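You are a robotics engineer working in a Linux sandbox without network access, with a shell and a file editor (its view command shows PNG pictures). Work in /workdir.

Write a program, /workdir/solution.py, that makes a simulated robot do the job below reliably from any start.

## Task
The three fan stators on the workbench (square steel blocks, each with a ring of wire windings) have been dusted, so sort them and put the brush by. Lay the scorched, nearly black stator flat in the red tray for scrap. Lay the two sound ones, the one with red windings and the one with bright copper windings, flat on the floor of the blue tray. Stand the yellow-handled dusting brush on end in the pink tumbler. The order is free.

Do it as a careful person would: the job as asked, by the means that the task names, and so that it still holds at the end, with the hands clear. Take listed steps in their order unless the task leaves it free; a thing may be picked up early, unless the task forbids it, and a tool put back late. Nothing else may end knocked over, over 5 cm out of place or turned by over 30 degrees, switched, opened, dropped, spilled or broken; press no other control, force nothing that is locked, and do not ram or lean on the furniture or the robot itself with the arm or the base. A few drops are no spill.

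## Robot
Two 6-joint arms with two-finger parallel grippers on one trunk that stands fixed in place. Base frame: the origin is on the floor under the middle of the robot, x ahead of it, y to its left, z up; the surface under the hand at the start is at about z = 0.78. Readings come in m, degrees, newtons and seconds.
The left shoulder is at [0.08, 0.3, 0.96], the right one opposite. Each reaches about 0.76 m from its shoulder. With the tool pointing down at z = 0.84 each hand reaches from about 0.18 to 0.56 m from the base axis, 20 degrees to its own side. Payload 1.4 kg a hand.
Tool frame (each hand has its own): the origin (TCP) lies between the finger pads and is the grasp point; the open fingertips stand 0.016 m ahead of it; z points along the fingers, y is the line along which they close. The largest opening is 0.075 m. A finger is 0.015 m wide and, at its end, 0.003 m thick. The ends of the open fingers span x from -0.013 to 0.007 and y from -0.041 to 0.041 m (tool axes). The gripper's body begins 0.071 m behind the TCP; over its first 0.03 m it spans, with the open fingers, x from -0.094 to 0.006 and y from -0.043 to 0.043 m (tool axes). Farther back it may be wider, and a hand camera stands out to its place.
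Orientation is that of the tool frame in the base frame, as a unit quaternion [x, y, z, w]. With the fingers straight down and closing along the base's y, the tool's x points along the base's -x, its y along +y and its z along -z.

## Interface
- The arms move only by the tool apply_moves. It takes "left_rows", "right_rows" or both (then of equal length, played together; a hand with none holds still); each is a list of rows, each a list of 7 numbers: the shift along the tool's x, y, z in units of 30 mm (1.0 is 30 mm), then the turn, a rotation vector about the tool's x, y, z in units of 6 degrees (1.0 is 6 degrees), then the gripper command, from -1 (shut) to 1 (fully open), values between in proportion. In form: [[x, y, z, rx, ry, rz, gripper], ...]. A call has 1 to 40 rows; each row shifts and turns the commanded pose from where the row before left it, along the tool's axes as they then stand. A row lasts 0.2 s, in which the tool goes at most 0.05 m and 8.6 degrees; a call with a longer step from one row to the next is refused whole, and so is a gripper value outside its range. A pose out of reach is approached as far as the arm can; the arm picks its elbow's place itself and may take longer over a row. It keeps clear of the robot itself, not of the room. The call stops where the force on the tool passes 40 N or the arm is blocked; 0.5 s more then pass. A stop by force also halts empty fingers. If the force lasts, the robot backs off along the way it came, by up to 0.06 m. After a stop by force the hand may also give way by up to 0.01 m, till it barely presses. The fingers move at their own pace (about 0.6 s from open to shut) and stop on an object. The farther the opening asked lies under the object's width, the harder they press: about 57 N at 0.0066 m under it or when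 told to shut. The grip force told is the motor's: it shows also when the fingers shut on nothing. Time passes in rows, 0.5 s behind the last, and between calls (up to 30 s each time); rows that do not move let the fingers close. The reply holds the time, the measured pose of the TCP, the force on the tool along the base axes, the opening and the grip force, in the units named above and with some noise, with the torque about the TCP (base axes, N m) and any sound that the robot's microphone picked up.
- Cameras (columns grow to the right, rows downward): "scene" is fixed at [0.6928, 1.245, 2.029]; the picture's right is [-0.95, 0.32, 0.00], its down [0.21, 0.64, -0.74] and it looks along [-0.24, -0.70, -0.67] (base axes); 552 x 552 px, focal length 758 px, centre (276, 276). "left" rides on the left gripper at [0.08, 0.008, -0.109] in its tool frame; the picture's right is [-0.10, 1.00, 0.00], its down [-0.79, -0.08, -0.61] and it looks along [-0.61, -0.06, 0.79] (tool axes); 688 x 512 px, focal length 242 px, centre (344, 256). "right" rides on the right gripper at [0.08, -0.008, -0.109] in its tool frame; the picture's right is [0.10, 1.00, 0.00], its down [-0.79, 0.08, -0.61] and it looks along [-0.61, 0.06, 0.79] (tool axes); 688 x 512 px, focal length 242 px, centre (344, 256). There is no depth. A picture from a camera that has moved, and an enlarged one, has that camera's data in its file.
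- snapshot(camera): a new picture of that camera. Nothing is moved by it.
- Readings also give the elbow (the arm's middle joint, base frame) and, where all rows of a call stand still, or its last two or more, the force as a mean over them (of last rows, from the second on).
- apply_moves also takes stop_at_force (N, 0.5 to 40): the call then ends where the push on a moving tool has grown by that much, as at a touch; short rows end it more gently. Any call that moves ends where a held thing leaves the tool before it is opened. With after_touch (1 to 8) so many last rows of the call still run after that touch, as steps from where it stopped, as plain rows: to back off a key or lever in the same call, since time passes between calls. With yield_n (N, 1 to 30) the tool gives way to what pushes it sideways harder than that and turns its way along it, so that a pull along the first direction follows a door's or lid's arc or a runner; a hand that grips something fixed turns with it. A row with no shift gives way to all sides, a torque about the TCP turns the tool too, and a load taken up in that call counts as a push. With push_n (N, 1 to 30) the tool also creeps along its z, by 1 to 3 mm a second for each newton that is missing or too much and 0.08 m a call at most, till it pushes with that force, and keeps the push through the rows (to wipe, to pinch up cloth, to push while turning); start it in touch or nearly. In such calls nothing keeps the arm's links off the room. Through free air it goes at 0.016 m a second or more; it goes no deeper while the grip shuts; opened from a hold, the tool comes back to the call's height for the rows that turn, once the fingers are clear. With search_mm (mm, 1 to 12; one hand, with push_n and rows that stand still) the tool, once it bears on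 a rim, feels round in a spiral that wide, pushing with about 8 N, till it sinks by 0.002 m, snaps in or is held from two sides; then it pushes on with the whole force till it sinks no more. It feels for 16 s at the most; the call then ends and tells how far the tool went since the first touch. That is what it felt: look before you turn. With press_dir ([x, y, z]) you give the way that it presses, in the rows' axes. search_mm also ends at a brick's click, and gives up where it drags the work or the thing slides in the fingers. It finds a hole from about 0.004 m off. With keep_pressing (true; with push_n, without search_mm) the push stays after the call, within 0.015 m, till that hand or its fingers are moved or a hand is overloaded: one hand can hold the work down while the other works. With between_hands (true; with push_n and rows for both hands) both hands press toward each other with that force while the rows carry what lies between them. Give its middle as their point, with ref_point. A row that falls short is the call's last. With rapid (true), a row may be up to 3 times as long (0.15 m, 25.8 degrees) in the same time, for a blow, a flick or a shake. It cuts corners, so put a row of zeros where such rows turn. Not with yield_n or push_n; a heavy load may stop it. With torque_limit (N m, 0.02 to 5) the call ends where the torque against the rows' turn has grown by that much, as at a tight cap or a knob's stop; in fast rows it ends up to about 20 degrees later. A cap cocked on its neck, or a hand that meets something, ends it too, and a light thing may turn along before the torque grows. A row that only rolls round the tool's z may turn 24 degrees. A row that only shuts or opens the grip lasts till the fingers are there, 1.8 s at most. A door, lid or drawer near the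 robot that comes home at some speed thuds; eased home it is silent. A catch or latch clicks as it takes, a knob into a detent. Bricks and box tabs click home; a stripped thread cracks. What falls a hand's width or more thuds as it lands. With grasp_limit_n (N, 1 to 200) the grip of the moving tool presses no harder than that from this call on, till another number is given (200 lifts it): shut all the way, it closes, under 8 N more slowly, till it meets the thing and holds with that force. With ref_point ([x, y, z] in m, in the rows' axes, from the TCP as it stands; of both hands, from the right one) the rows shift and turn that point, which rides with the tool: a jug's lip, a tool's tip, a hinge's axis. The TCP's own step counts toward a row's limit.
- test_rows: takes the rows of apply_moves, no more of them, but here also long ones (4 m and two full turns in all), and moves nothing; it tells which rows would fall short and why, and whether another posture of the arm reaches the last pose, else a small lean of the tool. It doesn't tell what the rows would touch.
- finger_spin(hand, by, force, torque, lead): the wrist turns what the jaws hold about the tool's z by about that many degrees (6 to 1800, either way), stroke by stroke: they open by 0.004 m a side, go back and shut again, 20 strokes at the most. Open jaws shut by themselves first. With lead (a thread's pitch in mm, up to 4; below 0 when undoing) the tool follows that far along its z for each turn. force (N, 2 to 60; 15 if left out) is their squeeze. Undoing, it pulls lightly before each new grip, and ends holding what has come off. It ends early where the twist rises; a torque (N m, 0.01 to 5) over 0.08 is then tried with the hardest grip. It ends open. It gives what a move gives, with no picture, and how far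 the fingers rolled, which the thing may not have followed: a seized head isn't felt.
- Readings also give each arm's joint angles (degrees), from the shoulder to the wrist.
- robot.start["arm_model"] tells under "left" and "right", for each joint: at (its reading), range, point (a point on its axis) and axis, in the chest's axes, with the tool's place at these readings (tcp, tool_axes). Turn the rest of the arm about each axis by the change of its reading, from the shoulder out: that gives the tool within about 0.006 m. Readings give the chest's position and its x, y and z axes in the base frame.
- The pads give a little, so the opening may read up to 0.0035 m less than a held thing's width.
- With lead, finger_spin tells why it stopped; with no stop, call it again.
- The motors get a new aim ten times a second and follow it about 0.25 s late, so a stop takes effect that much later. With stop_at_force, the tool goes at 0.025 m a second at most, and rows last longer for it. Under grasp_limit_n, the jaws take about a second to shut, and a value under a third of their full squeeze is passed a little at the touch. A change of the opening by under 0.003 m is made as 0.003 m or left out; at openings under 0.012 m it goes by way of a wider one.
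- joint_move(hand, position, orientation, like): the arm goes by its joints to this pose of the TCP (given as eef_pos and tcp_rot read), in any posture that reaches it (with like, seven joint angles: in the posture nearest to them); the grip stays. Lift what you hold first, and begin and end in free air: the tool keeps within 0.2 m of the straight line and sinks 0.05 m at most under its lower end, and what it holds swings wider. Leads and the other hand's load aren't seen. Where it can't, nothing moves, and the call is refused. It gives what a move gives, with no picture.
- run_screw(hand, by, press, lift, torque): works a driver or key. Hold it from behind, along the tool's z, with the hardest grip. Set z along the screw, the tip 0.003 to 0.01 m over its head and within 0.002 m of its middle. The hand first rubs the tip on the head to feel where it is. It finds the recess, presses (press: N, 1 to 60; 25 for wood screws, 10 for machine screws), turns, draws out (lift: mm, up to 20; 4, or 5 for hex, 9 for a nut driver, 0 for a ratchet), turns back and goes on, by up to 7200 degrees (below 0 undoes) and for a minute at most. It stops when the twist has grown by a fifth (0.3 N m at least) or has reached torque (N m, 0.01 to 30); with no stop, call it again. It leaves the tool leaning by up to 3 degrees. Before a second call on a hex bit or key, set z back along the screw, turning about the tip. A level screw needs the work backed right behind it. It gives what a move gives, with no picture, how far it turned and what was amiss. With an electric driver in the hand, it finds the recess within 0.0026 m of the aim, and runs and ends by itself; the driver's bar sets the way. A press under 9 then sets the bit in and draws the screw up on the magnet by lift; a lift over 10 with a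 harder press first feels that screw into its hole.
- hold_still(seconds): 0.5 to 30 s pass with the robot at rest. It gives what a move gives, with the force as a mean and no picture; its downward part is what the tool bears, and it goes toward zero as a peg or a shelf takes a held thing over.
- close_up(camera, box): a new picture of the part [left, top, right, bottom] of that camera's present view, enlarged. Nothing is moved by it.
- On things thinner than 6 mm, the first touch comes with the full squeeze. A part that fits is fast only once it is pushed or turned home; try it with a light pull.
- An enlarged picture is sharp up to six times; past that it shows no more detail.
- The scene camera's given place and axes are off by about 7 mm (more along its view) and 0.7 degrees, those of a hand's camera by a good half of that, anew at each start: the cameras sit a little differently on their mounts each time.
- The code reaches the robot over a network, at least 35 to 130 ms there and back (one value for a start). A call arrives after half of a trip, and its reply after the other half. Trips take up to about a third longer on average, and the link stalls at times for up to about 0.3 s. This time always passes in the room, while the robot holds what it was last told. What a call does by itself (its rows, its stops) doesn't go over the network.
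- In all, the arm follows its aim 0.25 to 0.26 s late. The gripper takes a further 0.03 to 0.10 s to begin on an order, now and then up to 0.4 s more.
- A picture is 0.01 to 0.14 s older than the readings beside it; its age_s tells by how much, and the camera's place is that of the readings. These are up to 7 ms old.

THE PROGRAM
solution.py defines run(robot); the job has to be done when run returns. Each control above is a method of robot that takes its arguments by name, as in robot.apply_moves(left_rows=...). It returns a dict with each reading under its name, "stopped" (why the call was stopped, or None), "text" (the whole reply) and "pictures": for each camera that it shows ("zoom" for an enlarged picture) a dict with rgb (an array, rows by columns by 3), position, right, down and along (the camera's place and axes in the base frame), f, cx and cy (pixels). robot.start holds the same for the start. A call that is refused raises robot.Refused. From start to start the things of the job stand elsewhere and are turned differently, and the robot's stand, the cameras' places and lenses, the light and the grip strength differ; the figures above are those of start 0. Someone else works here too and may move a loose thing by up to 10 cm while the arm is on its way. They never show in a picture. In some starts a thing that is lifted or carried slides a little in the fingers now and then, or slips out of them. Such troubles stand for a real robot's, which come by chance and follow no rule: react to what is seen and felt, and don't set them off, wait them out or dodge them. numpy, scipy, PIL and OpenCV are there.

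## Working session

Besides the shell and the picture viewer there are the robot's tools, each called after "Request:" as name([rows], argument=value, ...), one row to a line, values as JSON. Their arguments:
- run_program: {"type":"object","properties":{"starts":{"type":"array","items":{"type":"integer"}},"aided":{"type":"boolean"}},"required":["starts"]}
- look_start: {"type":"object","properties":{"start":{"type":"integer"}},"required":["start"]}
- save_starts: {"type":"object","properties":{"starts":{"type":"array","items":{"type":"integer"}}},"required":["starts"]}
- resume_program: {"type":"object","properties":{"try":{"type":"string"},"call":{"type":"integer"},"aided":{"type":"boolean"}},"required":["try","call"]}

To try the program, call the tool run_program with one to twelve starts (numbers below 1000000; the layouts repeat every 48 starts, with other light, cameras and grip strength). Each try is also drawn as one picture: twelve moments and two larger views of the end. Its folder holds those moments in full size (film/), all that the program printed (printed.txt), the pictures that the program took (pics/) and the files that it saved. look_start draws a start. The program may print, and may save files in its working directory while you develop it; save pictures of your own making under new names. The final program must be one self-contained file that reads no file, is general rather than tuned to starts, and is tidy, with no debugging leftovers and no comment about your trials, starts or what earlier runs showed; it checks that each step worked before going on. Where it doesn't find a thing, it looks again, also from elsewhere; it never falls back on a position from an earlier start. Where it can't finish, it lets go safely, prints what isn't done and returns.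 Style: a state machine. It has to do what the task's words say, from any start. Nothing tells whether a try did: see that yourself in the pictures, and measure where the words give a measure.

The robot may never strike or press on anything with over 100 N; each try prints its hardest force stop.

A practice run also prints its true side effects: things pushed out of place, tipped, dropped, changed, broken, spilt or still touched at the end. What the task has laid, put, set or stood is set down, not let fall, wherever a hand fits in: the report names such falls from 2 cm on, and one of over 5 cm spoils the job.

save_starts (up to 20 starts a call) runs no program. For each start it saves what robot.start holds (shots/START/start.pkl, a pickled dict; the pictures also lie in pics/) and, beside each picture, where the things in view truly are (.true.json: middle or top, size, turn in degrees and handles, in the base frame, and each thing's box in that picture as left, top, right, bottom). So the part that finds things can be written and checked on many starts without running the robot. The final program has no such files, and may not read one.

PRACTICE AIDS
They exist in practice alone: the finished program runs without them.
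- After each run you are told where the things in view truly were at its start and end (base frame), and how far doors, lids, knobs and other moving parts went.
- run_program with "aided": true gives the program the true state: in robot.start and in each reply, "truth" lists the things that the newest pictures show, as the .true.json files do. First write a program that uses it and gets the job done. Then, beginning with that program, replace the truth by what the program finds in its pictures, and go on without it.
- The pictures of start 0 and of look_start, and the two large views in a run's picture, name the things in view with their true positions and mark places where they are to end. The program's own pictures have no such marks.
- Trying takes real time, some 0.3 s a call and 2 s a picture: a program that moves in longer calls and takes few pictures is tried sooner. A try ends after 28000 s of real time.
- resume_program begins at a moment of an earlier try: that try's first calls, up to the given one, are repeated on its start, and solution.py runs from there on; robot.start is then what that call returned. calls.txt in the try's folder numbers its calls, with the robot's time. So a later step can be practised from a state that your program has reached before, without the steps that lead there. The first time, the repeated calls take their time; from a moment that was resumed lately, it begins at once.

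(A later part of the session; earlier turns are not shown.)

```bash
cd /workdir/dev; cat build.py; cat trace_run.py; wc -l p*_*.py; cat p6_job.py
```

```text
import sys
parts=['p1_body','p2_vision','p3_survey','p4_hand','p5_plan','p6_job']
out=''
for p in parts:
    s=open(f'/workdir/dev/{p}.py').read()
    out+=s if p==parts[0] else '\n\n'+s.split('#--\n',1)[1].lstrip('\n')
open('/workdir/dev/whole.py','w').write(out)
if 'final' in sys.argv: open('/workdir/solution.py','w').write(out)
else: open('/workdir/solution.py','w').write("import sys\nsys.path.insert(0,'/workdir/dev')\nfrom trace_run import run\n")
print(len(out.splitlines()),'lines')
"""dev wrapper: runs whole.py, tracing states, fits, plans; the program itself gets no truth"""
import pickle,time,traceback,numpy as np,cv2
import whole as W
NAMES={'scorched fan stator':'scorched stator','red fan stator':'red stator','copper fan stator':'copper stator','yellow dusting brush':'brush','pink tumbler':'tumbler','red tray':'red tray','blue tray':'blue tray'}
L=[];FORCES=[];FITS=[];TR={};S={'t':0,'n':0,'state':''}
def say(*a): L.append(f"{S['n']:3d} {S['t']:5.1f} "+' '.join(str(x) for x in a))
def mm(v): return str((np.asarray(v)*1000).round().astype(int).tolist()).replace(' ','')
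def c6(c): return mm(c[:3])+str(np.degrees(c[3:]).round().astype(int).tolist()).replace(' ','')
class Proxy:
    def __init__(s,r):
        s.r=r;s.start=dict(r.start);s.Refused=r.Refused
        if len(s.start.get('pictures',{}))<3 or 'left_eef_pos' not in s.start:
            s.start=dict(r.hold_still(seconds=0.5));s.start['pictures']={c:r.snapshot(camera=c)['pictures'][c] for c in('scene','left','right')}
        s.note(s.start)
    def note(s,r):
        S['t']=r.get('time_s',S['t'])
        for t in r.get('truth',[]):
            if t['name'] in NAMES and 'centre' in t: TR[NAMES[t['name']]]=t
    def __getattr__(s,k):
        def f(**kw):
            r=getattr(s.r,k)(**kw);S['n']+=1;s.note(r)
            if r.get('stopped'): say('  STOP',r['stopped'][:100])
            if k=='apply_moves':
                h='left' if 'left_rows' in kw else 'right';F=np.linalg.norm(r[h+'_force'])
                if F>25: say('  force',np.round(r[h+'_force']),'q',np.round(r[h+'_joint angles']))
                FORCES.append((S['n'],S['state'],r[h+'_force'],r[h+'_joint angles']))
                if 'hear' in r['text'] or 'sound' in r['text']: say('  sound',[l for l in r['text'].split('\n') if 'hear' in l or 'sound' in l])
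            return r
        return f
def wrap(o,name,after):
    g=getattr(o,name)
    def f(*a,**k):
        r=g(*a,**k);after(r,*a,**k);return r
    setattr(o,name,f)
def on_fit(r,view,guesses,doubt,axes=None):
    th,m=r;FITS.append(dict(n=S['n'],state=S['state'],rgb=cv2.imencode('.jpg',np.clip(view.picture.rgb,0,255).astype(np.uint8),[1,95])[1],pose=(view.picture.pose.p,view.picture.pose.R),f=view.picture.focal,c=view.picture.centre,name=th.name,p=th.pose.p,R=th.pose.R,match=m,guess=[(g.pose.p,g.pose.R) for g in guesses],doubt=tuple(vars(doubt).values()),marks=[(k.feature,k.weight,th.pose.to_world(k.points)) for k in W.marks_in(view,th)],truth=TR.get(th.name)))
    if S['state'] not in('survey','search'): say('  fit',th.name,f'{m:.2f}','d',c6(W.change_between(W.Pose(guesses[0].pose.p,guesses[len(guesses)//2].pose.R),th.pose))[:-1].split('][')[0]+']')
def run(robot):
    t0=time.time();wrap(W,'fit',on_fit)
    wrap(W.Hand,'settle',lambda r,h,pose,tol,**k:say('  settle',r,c6(W.change_between(h.pose,pose)),'trim',c6(h.trim)) if not r or W.norm(pose.p-h.pose.p)>tol else None)
    wrap(W.Hand,'touch_down',lambda r,h,*a:say('  touch',round(r*1e3),'trim',round(h.trim[2]*1e3)))
    wrap(W.Hand,'grip',lambda r,h,o:say('  gap',h.gap) if not o else None)
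    wrap(W.Hand,'sight',lambda r,h,th,*a:say('  sight',th.name,r[1],'err',c6(h.error)))
    wrap(W.Job,'sight_load',lambda r,j:say('  sight_brush',r,'err',c6(j.hand.error),'vs truth',mm(j.hand.load.pose.p-TR[j.move.name]['centre']) if TR else ''))
    wrap(W.Hand,'look_at_load',lambda r,h:say('  load',True,c6(W.change_between(J.move.grip.inverse(),h.held.pose)),'gap',h.gap,'tr',mm(h.load.pose.p-TR[h.held.name]['centre']) if TR else ''))
    wrap(W.Camera,'calibrate',lambda r,c:say('  cal',c.name,round(c.trust,2)) if S.get(c.name)!=c.trust and not S.update({c.name:c.trust}) else None)
    wrap(W.Survey,'__init__',lambda r,s,c,k,cl:say('  found',c.name,' '.join(n[:3]+n.split()[-1][:2]+(mm((t.pose.p-TR[n]['centre'])[:2]) if n in TR else mm(t.pose.p[:2]))+('' if abs(t.pose.R[2,2])>.99 else f'tilt{np.degrees(np.arccos(abs(t.pose.R[2,2]))):.0f}') for n,t in s.found.items())))
    def chosen(r,j):
        if r is W.State.APPROACH:
            m=j.move;g=m.pick@m.grip;say('  move',m.name,m.hand.name,f'cost {m.cost:.1f}','lean',round(np.degrees(np.arcsin(-g.R[2,0]))),'grip',mm(m.grip.p),m.action+' '+mm((m.site.poses.p-m.pick.p)[:2]) if m.action!='GRASP' else '','to',m.site.container and m.site.container.name)
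    wrap(W.Job,'choose',chosen)
    for st in W.State:
        n=st.name.lower()
        if n=='done': continue
        def mk(n,g):
            def f(j):
                S['state']=n;h=j.hand
                say(n.upper(),*(('z',mm([h.load.pose.p[2]-j.place.p[2]]),'true',mm(np.array(TR[j.move.name]['centre'])-j.place.p) if TR else '') if n=='release' else ()));return g(j)
            return f
        setattr(W.Job,n,mk(n,getattr(W.Job,n)))
    try:
        J=W.Job(Proxy(robot));mode=open('/workdir/dev/mode.txt').read().split()
        if 'drop' in mode:
            rng=np.random.default_rng(int(time.time()));done=set();plain=W.Job.set_down
            def dropping(j):
                if j.move.name in done or not j.move.site.container: return plain(j)
                done.add(j.move.name);h=j.hand;tray=j.move.site.container
                local=tray.pose.to_local(j.place.p);sg=np.where(np.abs(local[:2])>0.02,np.sign(local[:2]),rng.choice([-1,1],2))
                inside=np.array([rng.uniform(0.008,0.04),rng.uniform(0.025,0.045)])[::rng.choice([-1,1])]
                aim=tray.pose.to_world(np.append(sg*(tray.half[:2]-inside),0)[None])[0]
                if 'mid' in mode: aim=j.place.p
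                say('  DROP',mm(inside));h.reach(j.tool_over(j.move.site.rise).shifted((aim-j.place.p)*[1,1,0]),0.004);h.grip(W.FULL_GAP);j.clues[h.held.name]=h.pose.p;h.held=None;return W.State.RECOVER
            W.Job.set_down=dropping
        for n in W.GOALS:
            if 'all' not in mode and n.split()[0] not in mode and n.split()[-1]+'s' not in mode: J.tries[n]=99
        if 'clue' in mode: J.clues[mode[0]+' stator']=J.hands[0].pose.p
        J.run()
    except Exception: say(traceback.format_exc());print(traceback.format_exc()[-700:])
    finally:
        open('trace.txt','w').write('\n'.join(L)+'\n');pickle.dump(FITS,open('fits.pkl','wb'));pickle.dump(FORCES,open('forces.pkl','wb'))
        print('calls',S['n'],'t',S['t'],'real',round(time.time()-t0),'tries',dict(J.tries))
  383 p1_body.py
  406 p2_vision.py
  250 p3_survey.py
  259 p4_hand.py
  238 p5_plan.py
  447 p6_job.py
 1983 total
from p5_plan import *
#--

# ---------------------------------------------------------------- the job

GRIP_WIDTHS = {"stator": (0.055, 0.0635), "brush": (0.008, 0.034)}
TOO_HIGH = {"stator": 0.009, "brush": 0.015}
MOST_TRIES = 8
MOST_AIMS = 5
MOST_STOPS = 15
MOST_SEARCHES = 2
GOOD_ENOUGH = 4.0
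WORK_AREA = np.stack(grid(np.arange(0.25, 0.66, 0.08), np.arange(-0.4, 0.41, 0.1), [BENCH + 0.02]), axis=-1)
LOOKOUTS = [(0.48, 0.0), (0.42, -0.3), (0.42, 0.3), (0.12, -0.55), (0.12, 0.55)]


class State(Enum):
    START = auto()
    SURVEY = auto()
    SEARCH = auto()
    CHOOSE = auto()
    APPROACH = auto()
    DRAG = auto()
    TIP = auto()
    GRASP = auto()
    LIFT = auto()
    CARRY = auto()
    AIM = auto()
    SET_DOWN = auto()
    AIM_BRUSH = auto()
    STAND_BRUSH = auto()
    RELEASE = auto()
    RECOVER = auto()
    GIVE_UP = auto()
    DONE = auto()


class Job:
    """The state machine. Each state is a method that gives the next state."""

    def __init__(self, robot):
        self.hands = [Hand(robot, "left"), Hand(robot, "right")]
        self.scene = Camera(robot, "scene", watched=self.hands)
        self.hand = self.hands[0]  # the one at work
        self.things = {}           # where each thing was last seen
        self.clues = {}            # where a missing thing was lost from view
        self.in_view = set()       # the things that the scene camera has shown where they are
        self.laid = set()          # the things that were set down gently at their goals
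        self.tries, self.failures, self.searches = Counter(), Counter(), Counter()
        self.stops = self.aims = 0
        self.overview = self.move = self.place = None
        self.chance = np.random.default_rng(0)

    def run(self):
        state = State.START
        while state is not State.DONE:
            try:
                state = getattr(self, state.name.lower())()
            except Exception as reason:  # whatever went wrong, the hand must not be left as it is
                print(f"Stopped in {state.name}: {reason!r}")
                self.stops += 1
                if state is State.GIVE_UP:
                    break
                state = State.RECOVER if self.stops <= MOST_STOPS else State.GIVE_UP
        undone = [f"the {name} is not in the {GOALS[name]}" for name in GOALS if not self.placed(name)]
        print("Not done: " + "; ".join(undone) if undone else "All done.")

    # ---- what is known

    def others(self, *names):
        return [thing for thing in self.things.values() if thing.name not in names]

    def placed(self, name):
        container = self.things.get(GOALS[name])
        return name in self.things and bool(container) and container.holds(self.things[name])

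    def forget(self, name, clue):
        self.things.pop(name, None)
        self.in_view.discard(name)
        self.clues[name] = clue

    def planner(self, name, failures, tight):
        def whim(shape):
            return 0.6 * max(failures - 1, 0) * self.chance.random(shape)

        return Planner(name, self.things, self.overview, whim, tight)

    def holding(self):
        return bool(self.hand.held) and self.hand.gap > 0.005

    # ---- finding the things

    def choose_parkings(self):
        """Keep the things in the scene camera's view; while one is missing, the whole work area."""
        points = [thing.pose.to_world(circle(8) * thing.half) for thing in self.others()]
        if len(self.things) < len(SIZES):
            points.append(WORK_AREA)
        for hand in self.hands:
            hand.choose_parking(np.concatenate(points), self.scene.pose.p)

    def start(self):
        self.choose_parkings()
        for self.hand in self.hands:
            if self.hand.pose.p[2] < BENCH + 0.17:
                self.hand.rise(0.09, 0.04)
            self.hand.park([], BENCH + 0.1)
        return State.SURVEY

    def survey(self):
        """Look with the scene camera, and again if the arms can be parked more out of its way."""
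        for _ in range(3):
            for self.hand in self.hands:
                self.hand.park(self.others())
            self.scene.calibrate()
            survey = Survey(self.scene, self.things, self.clues)
            self.overview = survey.overview
            for name in self.in_view - set(survey.found):
                self.forget(name, self.things[name].pose.p)
            self.things.update(survey.found)
            self.in_view = set(survey.found)
            self.choose_parkings()
            if all(hand.parked for hand in self.hands):
                break
        return State.SEARCH

    def search(self):
        """Look from above with the hands' cameras for what the scene camera has not shown."""
        missing = [name for name in SIZES if name not in self.things and self.searches[name] < MOST_SEARCHES]
        self.searches.update(missing)
        clues = [self.clues[name][:2] for name in missing if name in self.clues]
        for spot in clues + LOOKOUTS:
            if all(name in self.things for name in missing):
                break
            self.hand = self.hands[int(spot[1] < 0)]
            way = np.array(spot) - self.hand.arm.base[:2]
            heading = np.degrees(np.arctan2(way[1], way[0]))
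            out = np.clip(norm(way) - 0.1, 0.22, 0.5)
            lean = np.clip(np.degrees(np.arctan2(norm(way) - out + 0.11, 0.3)) - 15, 10, 45)
            self.hand.travel(self.hand.outward(heading, out, 0.04, lean), self.others(), BENCH + 0.1)
            self.hand.camera.calibrate()
            for name, thing in Survey(self.hand.camera, self.things, self.clues).found.items():
                twins = [other for other in self.others()
                         if other.kind == thing.kind and norm(other.pose.p - thing.pose.p) < 0.045]
                if not twins:
                    self.things.setdefault(name, thing)
            self.hand.park(self.others(), BENCH + 0.1)
        self.searches -= Counter(list(self.things))
        return State.CHOOSE

    def brush_delay(self, open_names):
        """What speaks against taking the brush now: once it stands, it is in the way of stators near it."""
        places = [self.things[name].pose.p for name in open_names if name in STATORS]
        if not places or "tumbler" not in self.things:
            return 0.0
        return 1.5 + 10 * ramp(self.things["tumbler"].distance(np.array(places)).min(), 0.2, 0.14)

    def choose(self):
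        """Take the easiest thing next; go by way of the bench where the direct move is poor."""
        open_names = [name for name in GOALS
                      if name in self.things and GOALS[name] in self.things
                      and self.tries[name] < MOST_TRIES
                      and not (self.placed(name) and (name in self.laid or name == "brush"))]
        delay = self.brush_delay(open_names)

        def cost(move):
            return move.cost + delay * (move.name == "brush")

        for tight in (False, True):
            planners = [self.planner(name, self.failures[name], tight) for name in open_names]
            options = [replace(move, cost=move.cost + 0.8 * self.failures[move.name])
                       for planner in planners for move in planner.direct_moves(self.hands)]
            if all(cost(move) > GOOD_ENOUGH for move in options):
                options += [move for planner in planners for move in planner.detours(self.hands)]
            options = [move for move in options if np.isfinite(move.cost)]
            if options:
                break
        if not options:  # what fills a tray that is still needed gets laid anew
            full = [GOALS[planner.name] for planner in planners if planner.goal_is_full(self.hands)]
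            in_the_way = {name for name in self.laid if GOALS[name] in full}
            self.laid -= in_the_way
            return State.CHOOSE if in_the_way else State.DONE
        self.move = min(options, key=cost)
        self.hand = self.move.hand
        self.tries[self.move.name] += 1
        self.failures[self.move.name] += 1  # till it has worked
        return State.APPROACH

    # ---- taking up

    def approach(self):
        """Come down over the thing in two steps, with a look after each."""
        hand, name = self.hand, self.move.name
        thing, grasp = self.things[name], self.move.pick @ self.move.grip
        hand.opening = OPENINGS[thing.kind]
        hand.travel(grasp.shifted(HOVER * UP), self.others())
        hand.camera.calibrate()
        near = LAST_LOOK[thing.kind]
        for height, tolerance, doubt, limit in ((HOVER, 0.006, Doubt(0.04, 0.008, 0.007, 3.0, 4.0), 0.035),
                                                (near, 0.002, Doubt(0.012, 0.002, 0.002, 1.0, 1.5), 0.014)):
            if not hand.reach(grasp.shifted(height * UP), tolerance):
                return State.RECOVER
            seen, in_place = hand.sight(thing, self.others(name), doubt, limit)
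            if not in_place:
                self.forget(name, thing.pose.p)
                if seen:
                    seen = levelled(seen, hand.pose.p)
                    self.things[name] = seen.resting(floor_at(seen.pose.p, self.others()))
                return State.RECOVER
        if not hand.settle(grasp.shifted(near * UP), 0.0015):
            return State.RECOVER
        return State[self.move.action]

    def drag(self):
        """Set the shut fingers into a stator's bore and draw it along."""
        hand, move = self.hand, self.move
        start, shift = move.pick @ move.grip, move.site.poses.p - move.pick.p
        hand.grip(0.0)
        if hand.touch_down(start, 0.008) < 0.01:
            self.forget(move.name, move.site.poses.p)
            if floor_at(move.pick.p, self.others()) > BENCH:  # pressed on, the tray would come along
                hand.trim[2] = -0.012
                hand.go(start)
            hand.go(start.shifted(shift + 0.01 * unit(shift)), 0.008)  # the fingers lag and have play
        hand.rise(HOVER, 0.012)
        return State.SURVEY

    def tip(self):
        """Set the shut fingers behind the top of a stator on edge and push it over."""
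        hand, move = self.hand, self.move
        hand.grip(0.0)
        if hand.reach(move.pick @ move.grip, 0.002, 0.008):
            self.forget(move.name, self.things[move.name].pose.p + move.site.poses.p - move.pick.p)
            hand.go(move.site.poses @ move.grip, 0.008)
        hand.rise(HOVER, 0.012)
        return State.SURVEY

    def grasp(self):
        hand, name = self.hand, self.move.name
        thing, grasp = self.things[name], self.move.pick @ self.move.grip
        hand.trim[2] = min(hand.trim[2], 0)
        if thing.kind == "stator":
            hand.go(grasp, 0.008)
            if hand.pose.p[2] < grasp.p[2] + 0.02:
                hand.settle(grasp, 0.002, rounds=3)
        else:
            hand.touch_down(grasp, 0.006)  # the fingertips rest on the bench
        if hand.pose.p[2] > grasp.p[2] + TOO_HIGH[thing.kind]:  # a finger has landed on something
            return State.RECOVER
        hand.grip(0.0)
        narrowest, widest = GRIP_WIDTHS[thing.kind]
        if not narrowest < hand.gap < widest:
            hand.grip(OPENINGS[thing.kind])
            return State.RECOVER
        hand.held = Thing(name, self.move.grip.inverse())
        self.forget(name, thing.pose.p)
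        self.laid.discard(name)
        self.aims = 0
        return State.LIFT

    def lift(self):
        """Raise the thing, but first draw it out if the trunk overhangs it."""
        hand, load = self.hand, self.hand.load
        shifts = np.multiply.outer(np.arange(0, 0.07, 0.01), circle(12)).reshape(-1, 3)
        balls = np.concatenate([hand.balls(), carried(load.pose, load.balls())])
        room = clearance(carried(ORIGIN.shifted(shifts), balls), self.others())
        headroom = clearance(carried(load.pose.shifted(shifts + 0.04 * UP), load.balls()), [])
        shift = shifts[((headroom > 0.008) & (room >= min(room[0], 0.005))).argmax()]
        start = (self.move.pick @ self.move.grip).shifted(shift)
        hand.trim[2] = 0.015 if load.kind == "stator" else 0.0
        if shift.any():
            hand.go(start.shifted(0.006 * UP), 0.008)
        in_tray = floor_at(load.pose.p, self.others()) > BENCH
        hand.reach(start.shifted((HOVER if in_tray else 0.045) * UP), 0.008, 0.012)
        return State.CARRY

    # ---- setting down

    def carry(self):
        """Choose the place for the thing as it really sits in the hand, and go over it."""
        hand, move = self.hand, self.move
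        if not self.holding():
            return State.RECOVER
        hand.look_at_load()
        self.aims += 1
        planner, self.place = self.planner(move.name, self.aims - 1, tight=True), None
        if self.aims <= MOST_AIMS:
            if move.site.container:
                move.site = planner.goal_site()
            self.place = planner.best_place(hand, move.site)
        if self.place is None:
            move.site = planner.bench_site()
            self.place = planner.best_place(hand, move.site)
        if self.place is None:
            back = Thing(move.name, move.pick @ move.grip @ hand.held.pose).resting(BENCH)
            self.place = back.pose
        over = self.tool_over(move.site.rise)
        if move.site.in_tumbler:
            over = hand.vantage(over.shifted(0.02 * UP), move.site.container)
        hand.travel(over, self.others(), edge=bench_edge(self.overview, self.others()))
        return State.AIM_BRUSH if move.site.in_tumbler else State.AIM

    def tool_over(self, height):
        """The tool's pose with its load at a height over its place."""
        return (self.place @ self.hand.held.pose.inverse()).shifted(height * UP)

    def container_stays(self):
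        """Look with the scene camera whether the container is where it was; note it if not."""
        container = self.move.site.container
        view = container and self.scene.view(container, 0.08, [self.hand.load])
        if view is None:
            return True
        is_round = container.kind == "tumbler"
        guesses = [container.spun(spin) for spin in ([0.0] if is_round else np.arange(-45, 46, 15.0))]
        seen, match = fit(view, guesses, Doubt(0.11, 0.005, 0, 0, 4.0))
        change = change_between(container.pose, seen.pose)
        if within(change, 0.012, np.inf if is_round else 6.0) or match < SEEN[container.kind]:
            return True
        shift = seen.pose @ container.pose.inverse()
        for thing in self.others():
            if thing is container or thing.kind == "stator" and container.holds(thing):
                self.things[thing.name] = Thing(thing.name, shift @ thing.pose)
        return False

    def sight_container(self, doubt, limit):
        """Put the hand's error right by its own camera's look at the container; tells if it could."""
        container = self.move.site.container
        blockers = self.others(container.name) + [self.hand.load]
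        return self.hand.sight(container, blockers, doubt, limit)[1]

    def sight_load(self):
        """Learn how far the load's lower end is off; tells if the scene camera shows it.

        That camera can't tell depth, so the gripped part is taken to be as far away as believed.
        """
        hand, load = self.hand, self.hand.load
        view = self.scene.view(load, 0.02, self.others())
        if view is None:
            return False
        seen, match = fit(view, [load.spun(spin) for spin in (-5, 5)],
                          Doubt(0.03, 0.008, 0.0, 1.5, 10.0), view.picture.pose.R)
        if match < SEEN_IN_HAND[load.kind]:
            return False
        gripped = (seen.pose @ hand.held.pose.inverse()).p
        ray = unit(gripped - view.eye)
        hand.error[:3] += seen.foot - load.foot + ray * dot(hand.pose.p - gripped, ray)
        return True

    def aim(self):
        """Over the place, check the tray and the load, and line the one up with the other."""
        hand, site = self.hand, self.move.site
        hand.settle(self.tool_over(site.rise), 0.006)
        for _ in range(3 if self.aims <= MOST_AIMS else 0):
            hand.look_at_load()
            if not self.container_stays():
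                return State.CARRY
            sure = not site.container or self.sight_container(Doubt(0.036, 0.007, 0.007, 2.5, 4.0), 0.045)
            sure |= self.sight_load()
            off = change_between(hand.pose, self.tool_over(site.rise))
            if not (sure and within(off, 0.045, 20.0) and hand.reach(self.tool_over(site.rise), 0.003)):
                return State.CARRY
            if within(off, 0.012, 6.0):
                break
        return State.SET_DOWN

    def set_down(self):
        hand = self.hand
        hand.reach(self.tool_over(0.02), 0.004, 0.012)
        hand.go(self.tool_over(0.0), 0.006)
        hand.trim = np.minimum(hand.trim, 0) * np.eye(6)[2]  # the floor takes over the weight
        down = hand.touch_down(self.tool_over(0.0), 0.006) < 0.014
        if self.holding() and (down or self.aims > MOST_AIMS):
            return State.RELEASE
        return State.RECOVER

    def aim_brush(self):
        """Measure the tumbler from beside it, then line the brush up over its mouth."""
        hand, rise = self.hand, self.move.site.rise
        if not (self.container_stays() and self.sight_container(Doubt(0.06, 0.015, 0.012, 3.0, 0.0), 0.06)):
            return State.CARRY
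        hand.reach(self.tool_over(rise), 0.006)
        hand.look_at_load()
        self.sight_load()
        near = within(change_between(hand.pose, self.tool_over(rise)), 0.03, 12.0)
        if near and hand.reach(self.tool_over(rise), 0.003) and self.container_stays():
            return State.STAND_BRUSH
        return State.CARRY

    def stand_brush(self):
        """Lower it by steps, see that it goes freely, and go on till the tumbler's floor is felt."""
        hand = self.hand
        hand.trim[2] = min(hand.trim[2], 0)
        for height in (0.075, 0.04):
            hand.go(self.tool_over(height), 0.012)
            free = hand.pose.p[2] < self.tool_over(height + 0.018).p[2]
            if not (free and hand.settle(self.tool_over(height), 0.004, rounds=2) and self.container_stays()):
                return State.RECOVER
        down = hand.touch_down(self.tool_over(0.0), 0.008) < 0.025
        return State.RELEASE if down and self.holding() else State.RECOVER

    def release(self):
        """Open, draw back, and see that the thing has stayed."""
        hand, site = self.hand, self.move.site
        thing = Thing(self.move.name, self.place)
        hand.trim[2] = 0.0  # no more pressing, or the fingers would sink when they open
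        hand.go(hand.pose)
        hand.held = None
        self.forget(thing.name, thing.pose.p)
        self.failures[thing.name] = 0
        if site.container:
            self.laid.add(thing.name)
        hand.grip(FULL_GAP if site.container else OPENINGS[thing.kind])
        if site.in_tumbler:
            hand.rise(0.035, 0.008)
            hand.go(hand.pose.shifted(0.05 * (UP - hand.pose.R[:, 2])), 0.015)
        else:
            hand.rise(HOVER, 0.012)
            if hand.sight(thing, self.others(), Doubt(0.018, 0.005, 0.004, 2.0, 4.0), 0.025)[1]:
                self.things[thing.name] = thing
        return State.SURVEY

    def recover(self):
        """Rise clear; go on carrying what is still held, else look afresh."""
        hand = self.hand
        if self.holding():
            lack = BENCH + self.move.site.rise - hand.load.bottom
            hand.reach(hand.pose.shifted(max(0.02, lack) * UP), 0.008)
            return State.CARRY
        if hand.held:
            self.clues[hand.held.name], hand.held = hand.pose.p, None
        if hand.pose.p[2] < BENCH + 0.16:
            hand.rise(0.06, 0.015)
        return State.SURVEY

    def give_up(self):
        """Lower what is held till it rests, let go and rise clear."""
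        hand = self.hand
        if self.holding():
            with suppress(Stopped):
                hand.go(hand.pose.shifted((BENCH - hand.load.bottom) * UP), 0.008)
        with suppress(Stopped):
            hand.grip(FULL_GAP)
            hand.rise(HOVER, 0.015)
        return State.DONE


def run(robot):
    Job(robot).run()
```

```bash
cd /workdir/dev; cat p5_plan.py
```

```text
from p4_hand import *
#--

# ---------------------------------------------------------------- planning

OPENINGS = {"stator": FULL_GAP, "brush": 0.052}
HOVER = 0.07
LAST_LOOK = {"stator": 0.035, "brush": 0.025}
DETOUR_COST = 1.5
TIPPING_COST = 5.0


def copies(thing):
    """The turns about its own axes that leave a thing's shape the same."""
    spin, flip = grid([0.0, 90.0, 180.0, 270.0] if thing.kind == "stator" else [0.0], [0.0, 180.0])
    return Pose.turned(about(2, spin) @ about(0, flip))


def grips_for(thing):
    """Tool poses in the thing's frame, and what speaks against each."""
    if thing.kind == "stator":
        lean, offset = grid(np.arange(-50, 61, 5.0), [0.0, 0.016])
        places = np.stack([-np.sign(lean) * offset, 0 * lean, 0 * lean + 0.004], axis=-1)
        return Pose(places, tool_axes(0 * lean, lean)), (lean / 45) ** 2 + 0.7 * (offset > 0)
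    heading, lean, along = grid([0.0, 180.0], np.arange(-25, 41, 5.0), [-0.042, 0.036])
    axes = tool_axes(heading, lean)
    tips = np.stack([along, 0 * along, 0.006 * np.abs(np.sin(np.radians(lean))) - 0.005], axis=-1)
    return Pose(tips - 0.016 * axes[..., 2], axes), (lean / 45) ** 2 + 4.5 * (along < 0)


def hooks_for(stator):
    """Tool poses in a stator's frame with the shut fingertips in its bore, and their costs."""
    heading, lean = grid(np.arange(0, 90, 15.0), np.arange(20, 61, 5.0))
    axes = tool_axes(heading, lean)
    tips = about(2, heading) @ [-0.002, 0, stator.half[2] - 0.009]
    return Pose(tips - 0.016 * axes[..., 2], axes), 0.5 * (lean / 45) ** 2


@dataclass
class Site:
    """Poses in which a thing is taken up or set down, in a container or on the bench."""
    poses: Pose
    costs: np.ndarray
    container: Thing = None

    @property
    def in_tumbler(self):
        return bool(self.container) and self.container.kind == "tumbler"

    @property
    def rise(self):
        """How far over its pose a thing is clear of the container's walls."""
        return 2 * self.container.half[2] + 0.02 if self.container else HOVER


@dataclass
class Move:
    name: str
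    hand: Hand
    pick: Pose
    grip: Pose
    site: Site
    cost: float
    action: str = "GRASP"  # or DRAG or TIP


class Planner:
    """Chooses hand, grip and place for one thing.

    A whim adds chance to the costs, so that what has failed is not simply repeated.
    """

    def __init__(self, name, things, overview, whim, tight=False):
        self.name, self.things, self.overview, self.whim = name, things, overview, whim
        self.tight = tight  # whether next to no room will do
        self.others = [thing for thing in things.values() if thing.name != name]
        self.model = Thing(name, ORIGIN)
        self.grips, self.against = grips_for(self.model)

    def goal_site(self):
        container = self.things[GOALS[self.name]]
        if container.kind == "tumbler":
            spin, end, lean = grid(np.arange(0, 360, 10.0), [-90.0, 90.0], [-8.0, 0.0, 8.0])
            turns = about(2, spin) @ about(1, end + lean)
            out = self.model.half[0] - container.half[2] + TUMBLER_FLOOR + 0.005
            poses = Pose(container.pose.p - out * turns[..., 0] * np.sign(end)[:, None], turns)
            return Site(poses, 0.6 * (lean != 0), container)
        spare = container.half[:2] - 0.046
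        x, y, spin = grid(np.linspace(-1, 1, 9) * spare[0], np.linspace(-1, 1, 5) * spare[1],
                          np.arange(0, 90, 15.0))
        height = 0 * x + TRAY_FLOOR - container.half[2] + self.model.half[2]
        poses = container.pose @ Pose(np.stack([x, y, height], axis=-1), about(2, spin))
        room = clearance(carried(poses, self.model.balls()), self.others)
        costs = 3 * ramp(room, 0.03, 0) ** 2
        mates = [name for name in STATORS if name != self.name and GOALS[name] == container.name]
        if any(name not in self.things or not container.holds(self.things[name]) for name in mates):
            gaps = np.maximum(np.abs(x[:, None] - x), np.abs(y[:, None] - y)) - 2 * self.model.half[0]
            costs += 2 * (costs + 3 * ramp(gaps, 0.03, 0) ** 2).min(axis=1)  # room for the next one
        best = [i for i in np.argsort(costs)[:90] if room[i] > (0.004 if self.tight else 0.007)]
        return self.all_ways(poses[best], costs[best], container)

    def room_at(self, poses):
        """The room round the thing at poses on the bench or in its tray; none where these aren't bare."""
        balls = carried(poses, self.model.balls())
        ground = (balls[..., None, :3] * [1, 1, 0] + circle(4, 0.02, BENCH)).reshape(len(balls), -1, 3)
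        bare = self.overview.sample("wood", self.overview.picture.project(ground), 5.0) > 0.6
        if self.name in self.things:
            itself = np.append(self.things[self.name].pose.p, norm(self.model.half) + 0.008)
            bare |= sight_room(ground, self.overview.eye, itself[None]) < 0
        in_tray = floor_at(poses.p, self.others) > BENCH
        return np.where(bare.all(axis=1) | in_tray, clearance(balls, self.others), 0)

    def bench_site(self):
        """Bare places on the bench, to change the grip or the hand at."""
        span = 90 if self.model.kind == "stator" else 360
        x, y, spin = grid(np.arange(0.28, 0.57, 0.04), np.arange(-0.24, 0.25, 0.04), np.arange(0, span, 30.0))
        poses = Pose(np.stack([x, y, 0 * x + BENCH + self.model.half[2]], axis=-1), about(2, spin))
        room = self.room_at(poses)
        good = np.flatnonzero((room > 0.02) & (floor_at(poses.p, self.others) == BENCH))
        good = good[::len(good) // 150 + 1]
        return self.all_ways(poses[good], ramp(room[good], 0.05, 0.02))

    def all_ways(self, poses, costs, container=None):
        alike = copies(self.model)
        return Site((poses[:, None] @ alike).flat(), np.repeat(costs, len(alike.p)), container)

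    def table(self, arm, site, grips, gap=None):
        """The cost of each grip at each pose of a site; infinite where the hand can't be there."""
        tools = site.poses[:, None] @ grips
        low, high = arm.solve(tools), arm.solve(tools.shifted(site.rise * UP))
        slack = np.minimum(arm.slack(low), arm.slack(high))
        able = (slack > (0 if self.tight else 4)) & (tools.R[..., 2, 2] < (0.5 if site.in_tumbler else -0.3))
        balls = arm.balls(low[able], OPENINGS[self.model.kind] if gap is None else gap)
        bulky = np.ones(balls.shape[-2], bool)
        bulky[:2 * len(arm.FINGER)] = np.tile(arm.FINGER[:, 1] < -0.03, 2)
        height = lowest(balls[:, bulky]) - BENCH
        room = np.minimum(clearance(balls, self.others, 0.0 if self.tight else 0.007), height)
        elbow = np.degrees(np.minimum(low[able], high[able])[:, 2])
        slant = np.abs(tools.R[able][:, 2, 1])  # jaws that close up a slope flip a leaning stator
        cost = (1.5 * ramp(slack[able], 20, 0) ** 2 + 4 * ramp(elbow, 60, 38) ** 2
                + 3 * ramp(room, 0.025, 0) ** 2 + 0.5 * ramp(height, 0.04, 0.02) + 20 * slant ** 2)
        if site.in_tumbler:
            watched = site.container.pose.p + np.concatenate(
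                [circle(4, 0.03, 0.05), np.outer([0.08, 0.11, 0.14], UP)])
            hidden = sight_room(watched, self.overview.eye, arm.balls(high[able], 0.025)) < 0.008
            cost += 5 * hidden.mean(axis=-1)
        costs = np.full(able.shape, np.inf)
        costs[able] = np.where(room > (0 if self.tight else 0.005), cost, np.inf)
        return costs + site.costs[:, None]

    def poking_table(self, arm, site, grips):
        """The same for fingers that come down open, for the camera's sake, and shut after the last look."""
        over = replace(site, poses=site.poses.shifted(LAST_LOOK["stator"] * UP))
        return np.maximum(self.table(arm, over, grips), self.table(arm, site, grips, 0.0))

    def start_site(self):
        return self.all_ways(self.things[self.name].pose[None], [0.0])

    def least(self, arm, site):
        """The least cost of each grip anywhere at a site."""
        return self.table(arm, site, self.grips).min(axis=0, initial=np.inf)

    def goal_is_full(self, hands):
        return not any(np.isfinite(self.least(hand.arm, self.goal_site())).any() for hand in hands)

    def with_onward(self, site, hands):
        """The site with the cost added of going on from each of its places to the goal."""
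        goal, ways = self.goal_site(), len(copies(self.model).p)
        onward = np.min([self.table(hand.arm, site, self.grips) + self.against + self.least(hand.arm, goal)
                         for hand in hands], axis=(0, 2))
        return replace(site, costs=np.repeat(onward.reshape(-1, ways).min(axis=1), ways) + DETOUR_COST)

    def carrying(self, hands, site):
        """The cheapest move of each hand that carries the thing to a site."""
        start = self.start_site()
        for hand in hands:
            costs = self.table(hand.arm, start, self.grips) + self.against + self.least(hand.arm, site)
            costs += self.whim(costs.shape)
            way, grip = np.unravel_index(costs.argmin(), costs.shape)
            yield Move(self.name, hand, start.poses[way], self.grips[grip], site, costs.min())

    def dragging(self, hands):
        """The cheapest move of each hand that draws a stator by its bore to where it can be gripped."""
        thing, start = self.things[self.name], self.start_site()
        lengths = np.arange(0.03, 0.13, 0.015)
        poses = thing.pose.shifted(np.multiply.outer(lengths, circle(24)).reshape(-1, 3))
        room = self.room_at(poses).reshape(len(lengths), -1)
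        passable = np.minimum.accumulate(room > np.minimum(0.2 * lengths, 0.012)[:, None])
        free = (passable & (room > 0.012)).ravel()
        ends = self.all_ways(poses[free], ramp(room.ravel()[free], 0.04, 0.012))
        onward = self.with_onward(ends, hands).costs
        hooks, against = hooks_for(thing)
        shifts = ends.poses.p - thing.pose.p
        pulling = dot((ends.poses[:, None] @ hooks).R[..., 2], shifts[:, None]) < 0
        for hand in hands if free.any() else ():
            first, last = self.poking_table(hand.arm, start, hooks), self.table(hand.arm, ends, hooks, 0.0)
            along = np.zeros((free.size,) + first.shape)
            along[free] = np.maximum(first, last.reshape((-1,) + first.shape))
            worst = np.maximum.accumulate(along.reshape(len(lengths), -1)).reshape(along.shape)[free]
            costs = worst.reshape(last.shape) + last + against + (onward + 8 * norm(shifts))[:, None]
            costs = np.where(pulling, costs, np.inf) + self.whim(costs.shape)
            end, hook = np.unravel_index(costs.argmin(), costs.shape)
            yield Move(self.name, hand, ends.poses[end].shifted(-shifts[end]), hooks[hook],
                       Site(ends.poses[end], None), costs.min(), "DRAG")

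    def tipping(self, hands):
        """Moves that tip a stator on edge over: the fingertips set in behind its top and rise with it."""
        thing = self.things[self.name]
        top, ahead = thing.pose.p + thing.half[0] * UP, unit(thing.pose.R[:, 2] * [1, 1, 0])
        axes = tool_axes(*grid(np.arange(0, 360, 30.0), [0.0, 15.0, 30.0]))
        pokes = Pose(-0.016 * axes[..., 2], axes)
        for hand, way, depth in product(hands, (ahead, -ahead), (0.02, 0.01)):
            room = self.room_at(thing.pose.shifted(np.outer(np.arange(0.01, 0.07, 0.01), way)))
            tips = top + np.outer([-thing.half[2] - 0.009, 0.024], way) + np.outer([-depth, 0.008], UP)
            stroke = Site(ORIGIN.shifted(tips), np.zeros(2))
            costs = self.poking_table(hand.arm, stroke, pokes).max(axis=0) + np.abs(axes[..., 0] @ way)
            costs += TIPPING_COST + 6 * (room <= 0).mean() - 50 * depth + self.whim(costs.shape)
            yield Move(self.name, hand, stroke.poses[0], pokes[costs.argmin()],
                       Site(stroke.poses[1], None), costs.min(), "TIP")

    def direct_moves(self, hands):
        return list(self.carrying(hands, self.goal_site()))

    def detours(self, hands):
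        """Moves to a better place, from where the thing then goes to its goal."""
        thing, moves = self.things[self.name], []
        if not self.things[GOALS[self.name]].holds(thing):
            moves += self.carrying(hands, self.with_onward(self.bench_site(), hands))
        if thing.kind == "stator":
            moves += self.tipping(hands) if thing.on_edge else self.dragging(hands)
        return moves

    def best_place(self, hand, site):
        """The pose at a site in which a hand best sets down what it holds, or None."""
        grip = hand.held.pose.inverse()
        way = norm(hand.arm.solve(site.poses @ grip) - hand.arm.solve(hand.stated))
        costs = self.table(hand.arm, site, grip[None])[:, 0] + 0.25 * way + self.whim(way.shape)
        return site.poses[costs.argmin()] if np.isfinite(costs).any() else None
```

```bash
cd /workdir/dev; cat mode.txt; echo all > mode.txt; python3 build.py; cat p4_hand.py
```

```text
all
1979 lines
from p3_survey import *
#--

# ---------------------------------------------------------------- moving

class Stopped(Exception):
    """A move ended early: by force, by a blocked arm or because the load was lost."""


class Hand:
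    """One arm with its gripper and camera.

    The pose that the motors state is not quite the true one: error is the difference, as last
    seen. The soft joints lag and sag: trim is how far the command leads for that.
    """
    # Parking places by the shoulder: heading, distance, height and the tool's lean.
    PARKINGS = [(heading, 0.26, 0.08, 25.0) for heading in (70.0, 105.0, 140.0, 35.0)]
    PARKINGS += [(heading, 0.42, 0.04, 15.0) for heading in (70.0, 120.0)]
    TRIM_LOW = np.array([-0.025, -0.025, -0.022, -0.1, -0.1, -0.1])
    TRIM_HIGH = np.array([0.025, 0.025, 0.045, 0.1, 0.1, 0.1])

    def __init__(self, robot, name):
        self.robot, self.name = robot, name
        self.arm = Arm(1 if name == "left" else -1)
        self.reading = robot.start
        self.command = self.stated
        self.error, self.trim = np.zeros(6), np.zeros(6)
        self.opening = FULL_GAP
        self.held = None
        self.parking, self.parked = self.PARKINGS[0], False
        self.camera = Camera(robot, name, self)

    @property
    def stated(self):
        quaternion = self.reading[self.name + "_tcp_rot"]
        return Pose(np.array(self.reading[self.name + "_eef_pos"]),
                    Rotation.from_quat(quaternion).as_matrix())

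    @property
    def pose(self):
        return moved(self.stated, self.error)

    @property
    def gap(self):
        return self.reading[self.name + "_finger_gap"]

    @property
    def pressing(self):
        """Whether something bears the tool, by more force than the joints' friction can feign."""
        return self.reading[self.name + "_force"][2] > 17

    @property
    def load(self):
        """The held thing in the base frame; held itself is in the tool's."""
        return Thing(self.held.name, self.pose @ self.held.pose)

    def balls(self):
        balls = self.arm.balls(self.arm.solve(self.stated), self.gap)
        return carried(self.pose @ self.stated.inverse(), balls)

    def play(self, rows):
        grip = 2 * self.opening / FULL_GAP - 1
        rows = [[*(float(value) for value in row), grip] for row in rows]
        for first in range(0, len(rows), 40):
            try:
                self.reading = self.robot.apply_moves(**{self.name + "_rows": rows[first:first + 40]})
                reason = self.reading["stopped"]
            except self.robot.Refused as refusal:
                reason = str(refusal)
            if reason or "out of reach" in self.reading["text"]:  # not all rows have taken effect
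                self.command, self.trim = self.stated, np.zeros(6)
                if reason or len(rows) > first + 40:
                    raise Stopped(reason or "out of reach")

    def grip(self, opening):
        self.opening = opening
        self.play([np.zeros(6)])

    def follow(self, path, stride):
        """Lead the tool through some poses, easing in and out, by at most a stride a row."""
        self.parked = False
        aims = self.arm.within_reach(moved(moved(path, -self.error), self.trim))
        places = np.concatenate([self.command.p[None], aims.p])
        turns = Rotation.from_matrix(np.concatenate([self.command.R[None], aims.R]))
        spans = np.maximum(norm(np.diff(places, axis=0)) / stride,
                           (turns[:-1].inv() * turns[1:]).magnitude() / np.radians(8))
        knots = np.concatenate([[0], np.cumsum(spans + 1e-6)])
        shares = np.linspace(0, 1, int(np.ceil(1.4 * knots[-1])) + 1)
        times = np.clip(shares - 0.4 * np.sin(2 * np.pi * shares) / (2 * np.pi), 0, 1) * knots[-1]
        poses = Pose(np.stack([np.interp(times, knots, axis) for axis in places.T], axis=-1),
                     Slerp(knots, turns)(times).as_matrix())
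        steps = poses[:-1].inverse() @ poses[1:]
        self.command = poses[-1]
        self.play(np.hstack([steps.p / 0.03, np.degrees(Rotation.from_matrix(steps.R).as_rotvec()) / 6]))

    def go(self, pose, stride=0.02):
        self.follow(pose[None], stride)

    def settle(self, pose, tolerance, rounds=5):
        """Trim the command till the tool is at a pose, less nicely in height; tells if it came near."""
        weights = np.array([1, 1, 0.4, 1, 1, 1])
        for _ in range(rounds):
            lack = change_between(self.pose, pose)
            if self.pressing or within(lack * weights, tolerance, 2.0):
                return not self.pressing
            self.trim = np.clip(self.trim + lack, self.TRIM_LOW, self.TRIM_HIGH)
            self.go(pose)
        return within(change_between(self.pose, pose) * weights, tolerance + 0.003, 4.0)

    def reach(self, pose, tolerance, stride=0.02):
        self.go(pose, stride)
        return self.settle(pose, tolerance)

    def rise(self, height, stride):
        """Go up with empty fingers; a first short leg lets the camera out from under the shoulder."""
        self.trim = np.zeros(6)
        self.follow(self.pose.shifted(np.outer([0.1, 1.0], height * UP)), stride)

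    def touch_down(self, pose, stride):
        """Go down to a pose and on till something bears the tool; tells how high over it that is.

        Well above the pose, one halt may be no more than the joints' friction.
        """
        self.go(pose, stride)
        halts = 0
        for _ in range(6):
            height = self.pose.p[2]
            self.trim[2] -= 0.006
            self.go(pose)
            halts = halts + 1 if height - self.pose.p[2] < 0.002 else 0
            if self.pressing or halts >= (2 if height > pose.p[2] + 0.005 else 1):
                break
        return self.pose.p[2] - pose.p[2]

    def travel(self, goal, things, floor=BENCH, edge=None):
        """Go to a pose round the things: an empty hand keeps high, a load low and in from the edge."""
        self.error = np.zeros(6)
        if not self.held:
            self.trim = np.zeros(6)
        first, last = self.arm.solve(self.stated), self.arm.solve(goal)
        straight = np.linspace(first, last, 4)
        shares = np.linspace(0, 1, 8)[1:, None]
        weights = np.array([1, 1, 1, 0.6, 0.4, 0.3])

        def route(detours):
            both, apart = detours[:, :6], detours[:, 6:]
            nodes = straight + np.stack([0 * both, both + apart, both - apart, 0 * both], axis=1)
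            nodes[:, 1:3] = np.clip(nodes[:, 1:3], self.arm.low + 0.05, self.arm.high - 0.05)
            legs = np.diff(nodes, axis=1)
            return (nodes[:, :-1, None] + legs[:, :, None] * shares).reshape(len(nodes), -1, 6), legs

        def worth(detours):
            q, legs = route(detours)
            balls = self.arm.balls(q, self.gap)
            if self.held:
                load = self.arm.links(q)[0] @ self.held.pose
                balls = np.concatenate([balls, carried(load, self.held.balls())], axis=-2)
            height = lowest(balls) - floor
            room = np.minimum(clearance(balls, things, berth=0.025), height - 0.01)
            cost = 12 * np.maximum(1 - room / 0.035, 0) ** 2
            if self.held:
                climb, inward = height - height[:, -1:], edge.to_local(load.p)[..., 0]
                cost += 1.5 * ramp(height, 0.05, 0.2) + 60 * np.maximum(climb - 0.02, 0)
                cost += 12 * np.maximum(1 - inward / 0.08, 0) ** 2
            else:
                cost += 1.5 * ramp(height, 0.13, 0.03)
            lengths = norm(legs * weights)
            along = np.repeat(lengths, len(shares), axis=1) + 0.1
            return -(cost * along).sum(axis=1) / len(shares) - (lengths + 0.5 * lengths ** 2).sum(axis=1)

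        detour, _ = maximise(worth, np.zeros(12), np.repeat([0.25, 0.12], 6), 12, 70)
        self.follow(self.arm.links(route(detour[None])[0][0])[0], 0.035 if self.held else 0.048)

    def outward(self, heading, distance, height, lean):
        """The tool's pose at a place from the shoulder, with its camera on the inside."""
        return Pose(self.arm.base + about(2, heading) @ [distance, 0, height], tool_axes(heading, lean))

    def parking_pose(self, parking):
        return self.outward(parking[0] * self.arm.side, *parking[1:])

    def choose_parking(self, points, eye):
        """Change to a parking place that hides fewer of some points from the scene camera."""

        def cost(parking):
            balls = self.arm.balls(self.arm.solve(self.parking_pose(parking)), FULL_GAP)
            upper_arm = np.linspace(np.append(self.arm.base, 0.035), balls[-2], 5)
            hidden = sight_room(points, eye, np.concatenate([balls, upper_arm])) < 0.01
            return hidden.sum() + 20 * parking[1]

        best = min(self.PARKINGS, key=cost)
        if cost(best) < cost(self.parking) - 1.5:
            self.parking, self.parked = best, False

    def park(self, things, floor=BENCH):
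        """Swing out to the side, clear of the scene camera's view and of the other arm."""
        if not self.parked:
            self.opening = FULL_GAP
            self.travel(self.parking_pose(self.parking), things, floor)
            if not within(change_between(self.stated, self.command), 0.03, 6.0):
                self.command = self.stated
            self.parked = True

    def vantage(self, pose, thing):
        """A level tool's pose, rolled and drawn back so that its camera shows a thing below."""
        roll, pitch, back = grid([-90.0, 90.0], np.arange(0, 31, 10.0), np.arange(0, 0.13, 0.02))
        poses = pose @ Pose(np.outer(back, -UP), about(1, pitch) @ about(2, roll))
        aside, _, ahead = ((poses @ self.camera.seat).inverse() @ thing.pose).p.T
        q = self.arm.solve(poses)
        costs = (norm((q - self.arm.solve(pose))[:, :5]) + 4 * ramp(self.arm.slack(q), 5, -15)
                 + 3 * ramp(np.abs(aside) / ahead, 0.85, 1.5))
        return poses[costs.argmin()]

    def sight(self, thing, others, doubt, limit):
        """Put the hand's error right, up to a limit, by a look at a thing whose place is known.

        Gives the thing as seen, or None, and whether it was where it should be.
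        """
        view = self.camera.view(thing, min(doubt.reach, 0.05), others)
        if view is None:
            return None, False
        if thing.kind == "tumbler":
            guesses = [thing.resting(BENCH + step * doubt.height) for step in range(-3, 4)]
        else:
            guesses = [thing.spun(sign * doubt.spin) for sign in (-1, 1)]
        seen, match = fit(view, guesses, doubt)
        if match < SEEN[thing.kind]:
            return None, False
        error = change_between(self.stated, thing.pose @ seen.pose.inverse() @ self.pose)
        in_place = within(error - self.error, limit, 14.0)
        if in_place:
            self.error = error
        return seen, in_place

    def look_at_load(self):
        """Notice if the held thing has clearly slid or swung between the fingers."""
        view = self.camera.view(self.load, 0.025)
        if view:
            self.held = seat_in_hand(view, self.pose, self.held)


def seat_in_hand(view, tool, held):
    """A held thing in the tool's frame as a view shows it; unchanged unless that is clearly better."""
    pad = Pose(np.array([0.0, 0.0, 0.011 * (held.kind == "brush")]), np.eye(3))
    axes = tool.R[:, [2, 0, 1]]

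    def fitted(swings, doubt):
        turns = [pad @ Pose.turned(about(1, swing)) @ pad.inverse() for swing in swings]
        thing, match = fit(view, [Thing(held.name, tool @ swing @ held.pose) for swing in turns], doubt, axes)
        thing = Thing(held.name, tool.inverse() @ thing.pose)
        return thing, match if thing.distance(pad.p) < 0.008 else 0.0

    unmoved, match = fitted([0.0], Doubt(0.0, 0.0005, 0.0005, 0.5, 0.5))
    options = [(held, SEEN[held.kind]), (unmoved if held.kind == "brush" else held, match + 0.12)]
    swings = np.arange(-60, 61, 10.0)
    for turns, reach, spin, oddness in (([0.0], 0.05, 1.5, 0.0), (swings, 0.0, 4.0, 0.03),
                                        (swings, 0.03, 4.0, 0.1)):
        thing, match = fitted(turns, Doubt(reach, 0.004 if reach else 0.001, 0.001, 1.5, spin))
        options.append((thing, match - oddness))
    return max(options, key=lambda option: option[1])[0]
```

Request:
run_program(starts=[5094], aided=true)

```text
start 5094: the program ran to its end; ended at 204 s after 189 calls; force stops 0; side effects: none; picture: runs/064_start5094/film.png
truly, at the start (base frame, m): scorched fan stator middle [0.347, 0.056, 0.802], turned 91.0 degrees; red tray top [0.489, 0.176, 0.783], turned -4.0 degrees; red fan stator middle [0.578, -0.245, 0.799], turned -44.0 degrees; blue tray top [0.395, -0.262, 0.783], turned 59.0 degrees; copper fan stator middle [0.592, -0.075, 0.804], turned 35.0 degrees; yellow dusting brush middle [0.378, -0.11, 0.785], turned 0.0 degrees; pink tumbler middle [0.452, 0.026, 0.829], turned 125.0 degrees; blue tray middle [0.395, -0.262, 0.794], turned 59.0 degrees; red tray middle [0.489, 0.176, 0.805], turned -4.0 degrees; stator bolt middle [0.567, 0.3, 0.783], turned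 -130.0 degrees; fan rotor middle [0.617, 0.201, 0.796], turned -70.0 degrees; stator bolt middle [0.635, 0.333, 0.783], turned -60.0 degrees; fan regulator board middle [0.63, -0.425, 0.788], turned -86.0 degrees; fan capacitor middle [0.6, 0.49, 0.787], turned -30.0 degrees; hank of copper wire middle [0.765, -0.195, 0.786], turned -80.0 degrees; hank of burnt wire middle [0.795, -0.275, 0.786], turned -80.0 degrees
truly, at the end (base frame, m): scorched fan stator middle [0.489, 0.178, 0.805], turned 131.0 degrees; red tray top [0.489, 0.176, 0.783], turned -4.0 degrees; red fan stator middle [0.412, -0.231, 0.802], turned -29.0 degrees; blue tray top [0.395, -0.262, 0.783], turned 59.0 degrees; copper fan stator middle [0.373, -0.295, 0.806], turned 59.0 degrees; yellow dusting brush middle [0.455, 0.008, 0.862], turned -81.0 degrees; pink tumbler middle [0.452, 0.026, 0.829], turned 125.0 degrees; blue tray middle [0.395, -0.262, 0.794], turned 59.0 degrees
truly, parts that move: test key slides from 0 (shut) to 2 (open) mm: -0 at the start, -0 to -0 on the way, -0 at the end; tester power key slides from 0 (shut) to 2 (open) mm: -0 at the start, -0 to -0 on the way, -0 at the end; bench scale tare button slides from 0 (shut) to 2 (open) mm: -0 at the start, -0 to -0 on the way, -0 at the end
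All done.
calls 189 t 200.1 real 154 tries {'scorched stator': 1, 'red stator': 1, 'copper stator': 1, 'brush': 1}
```

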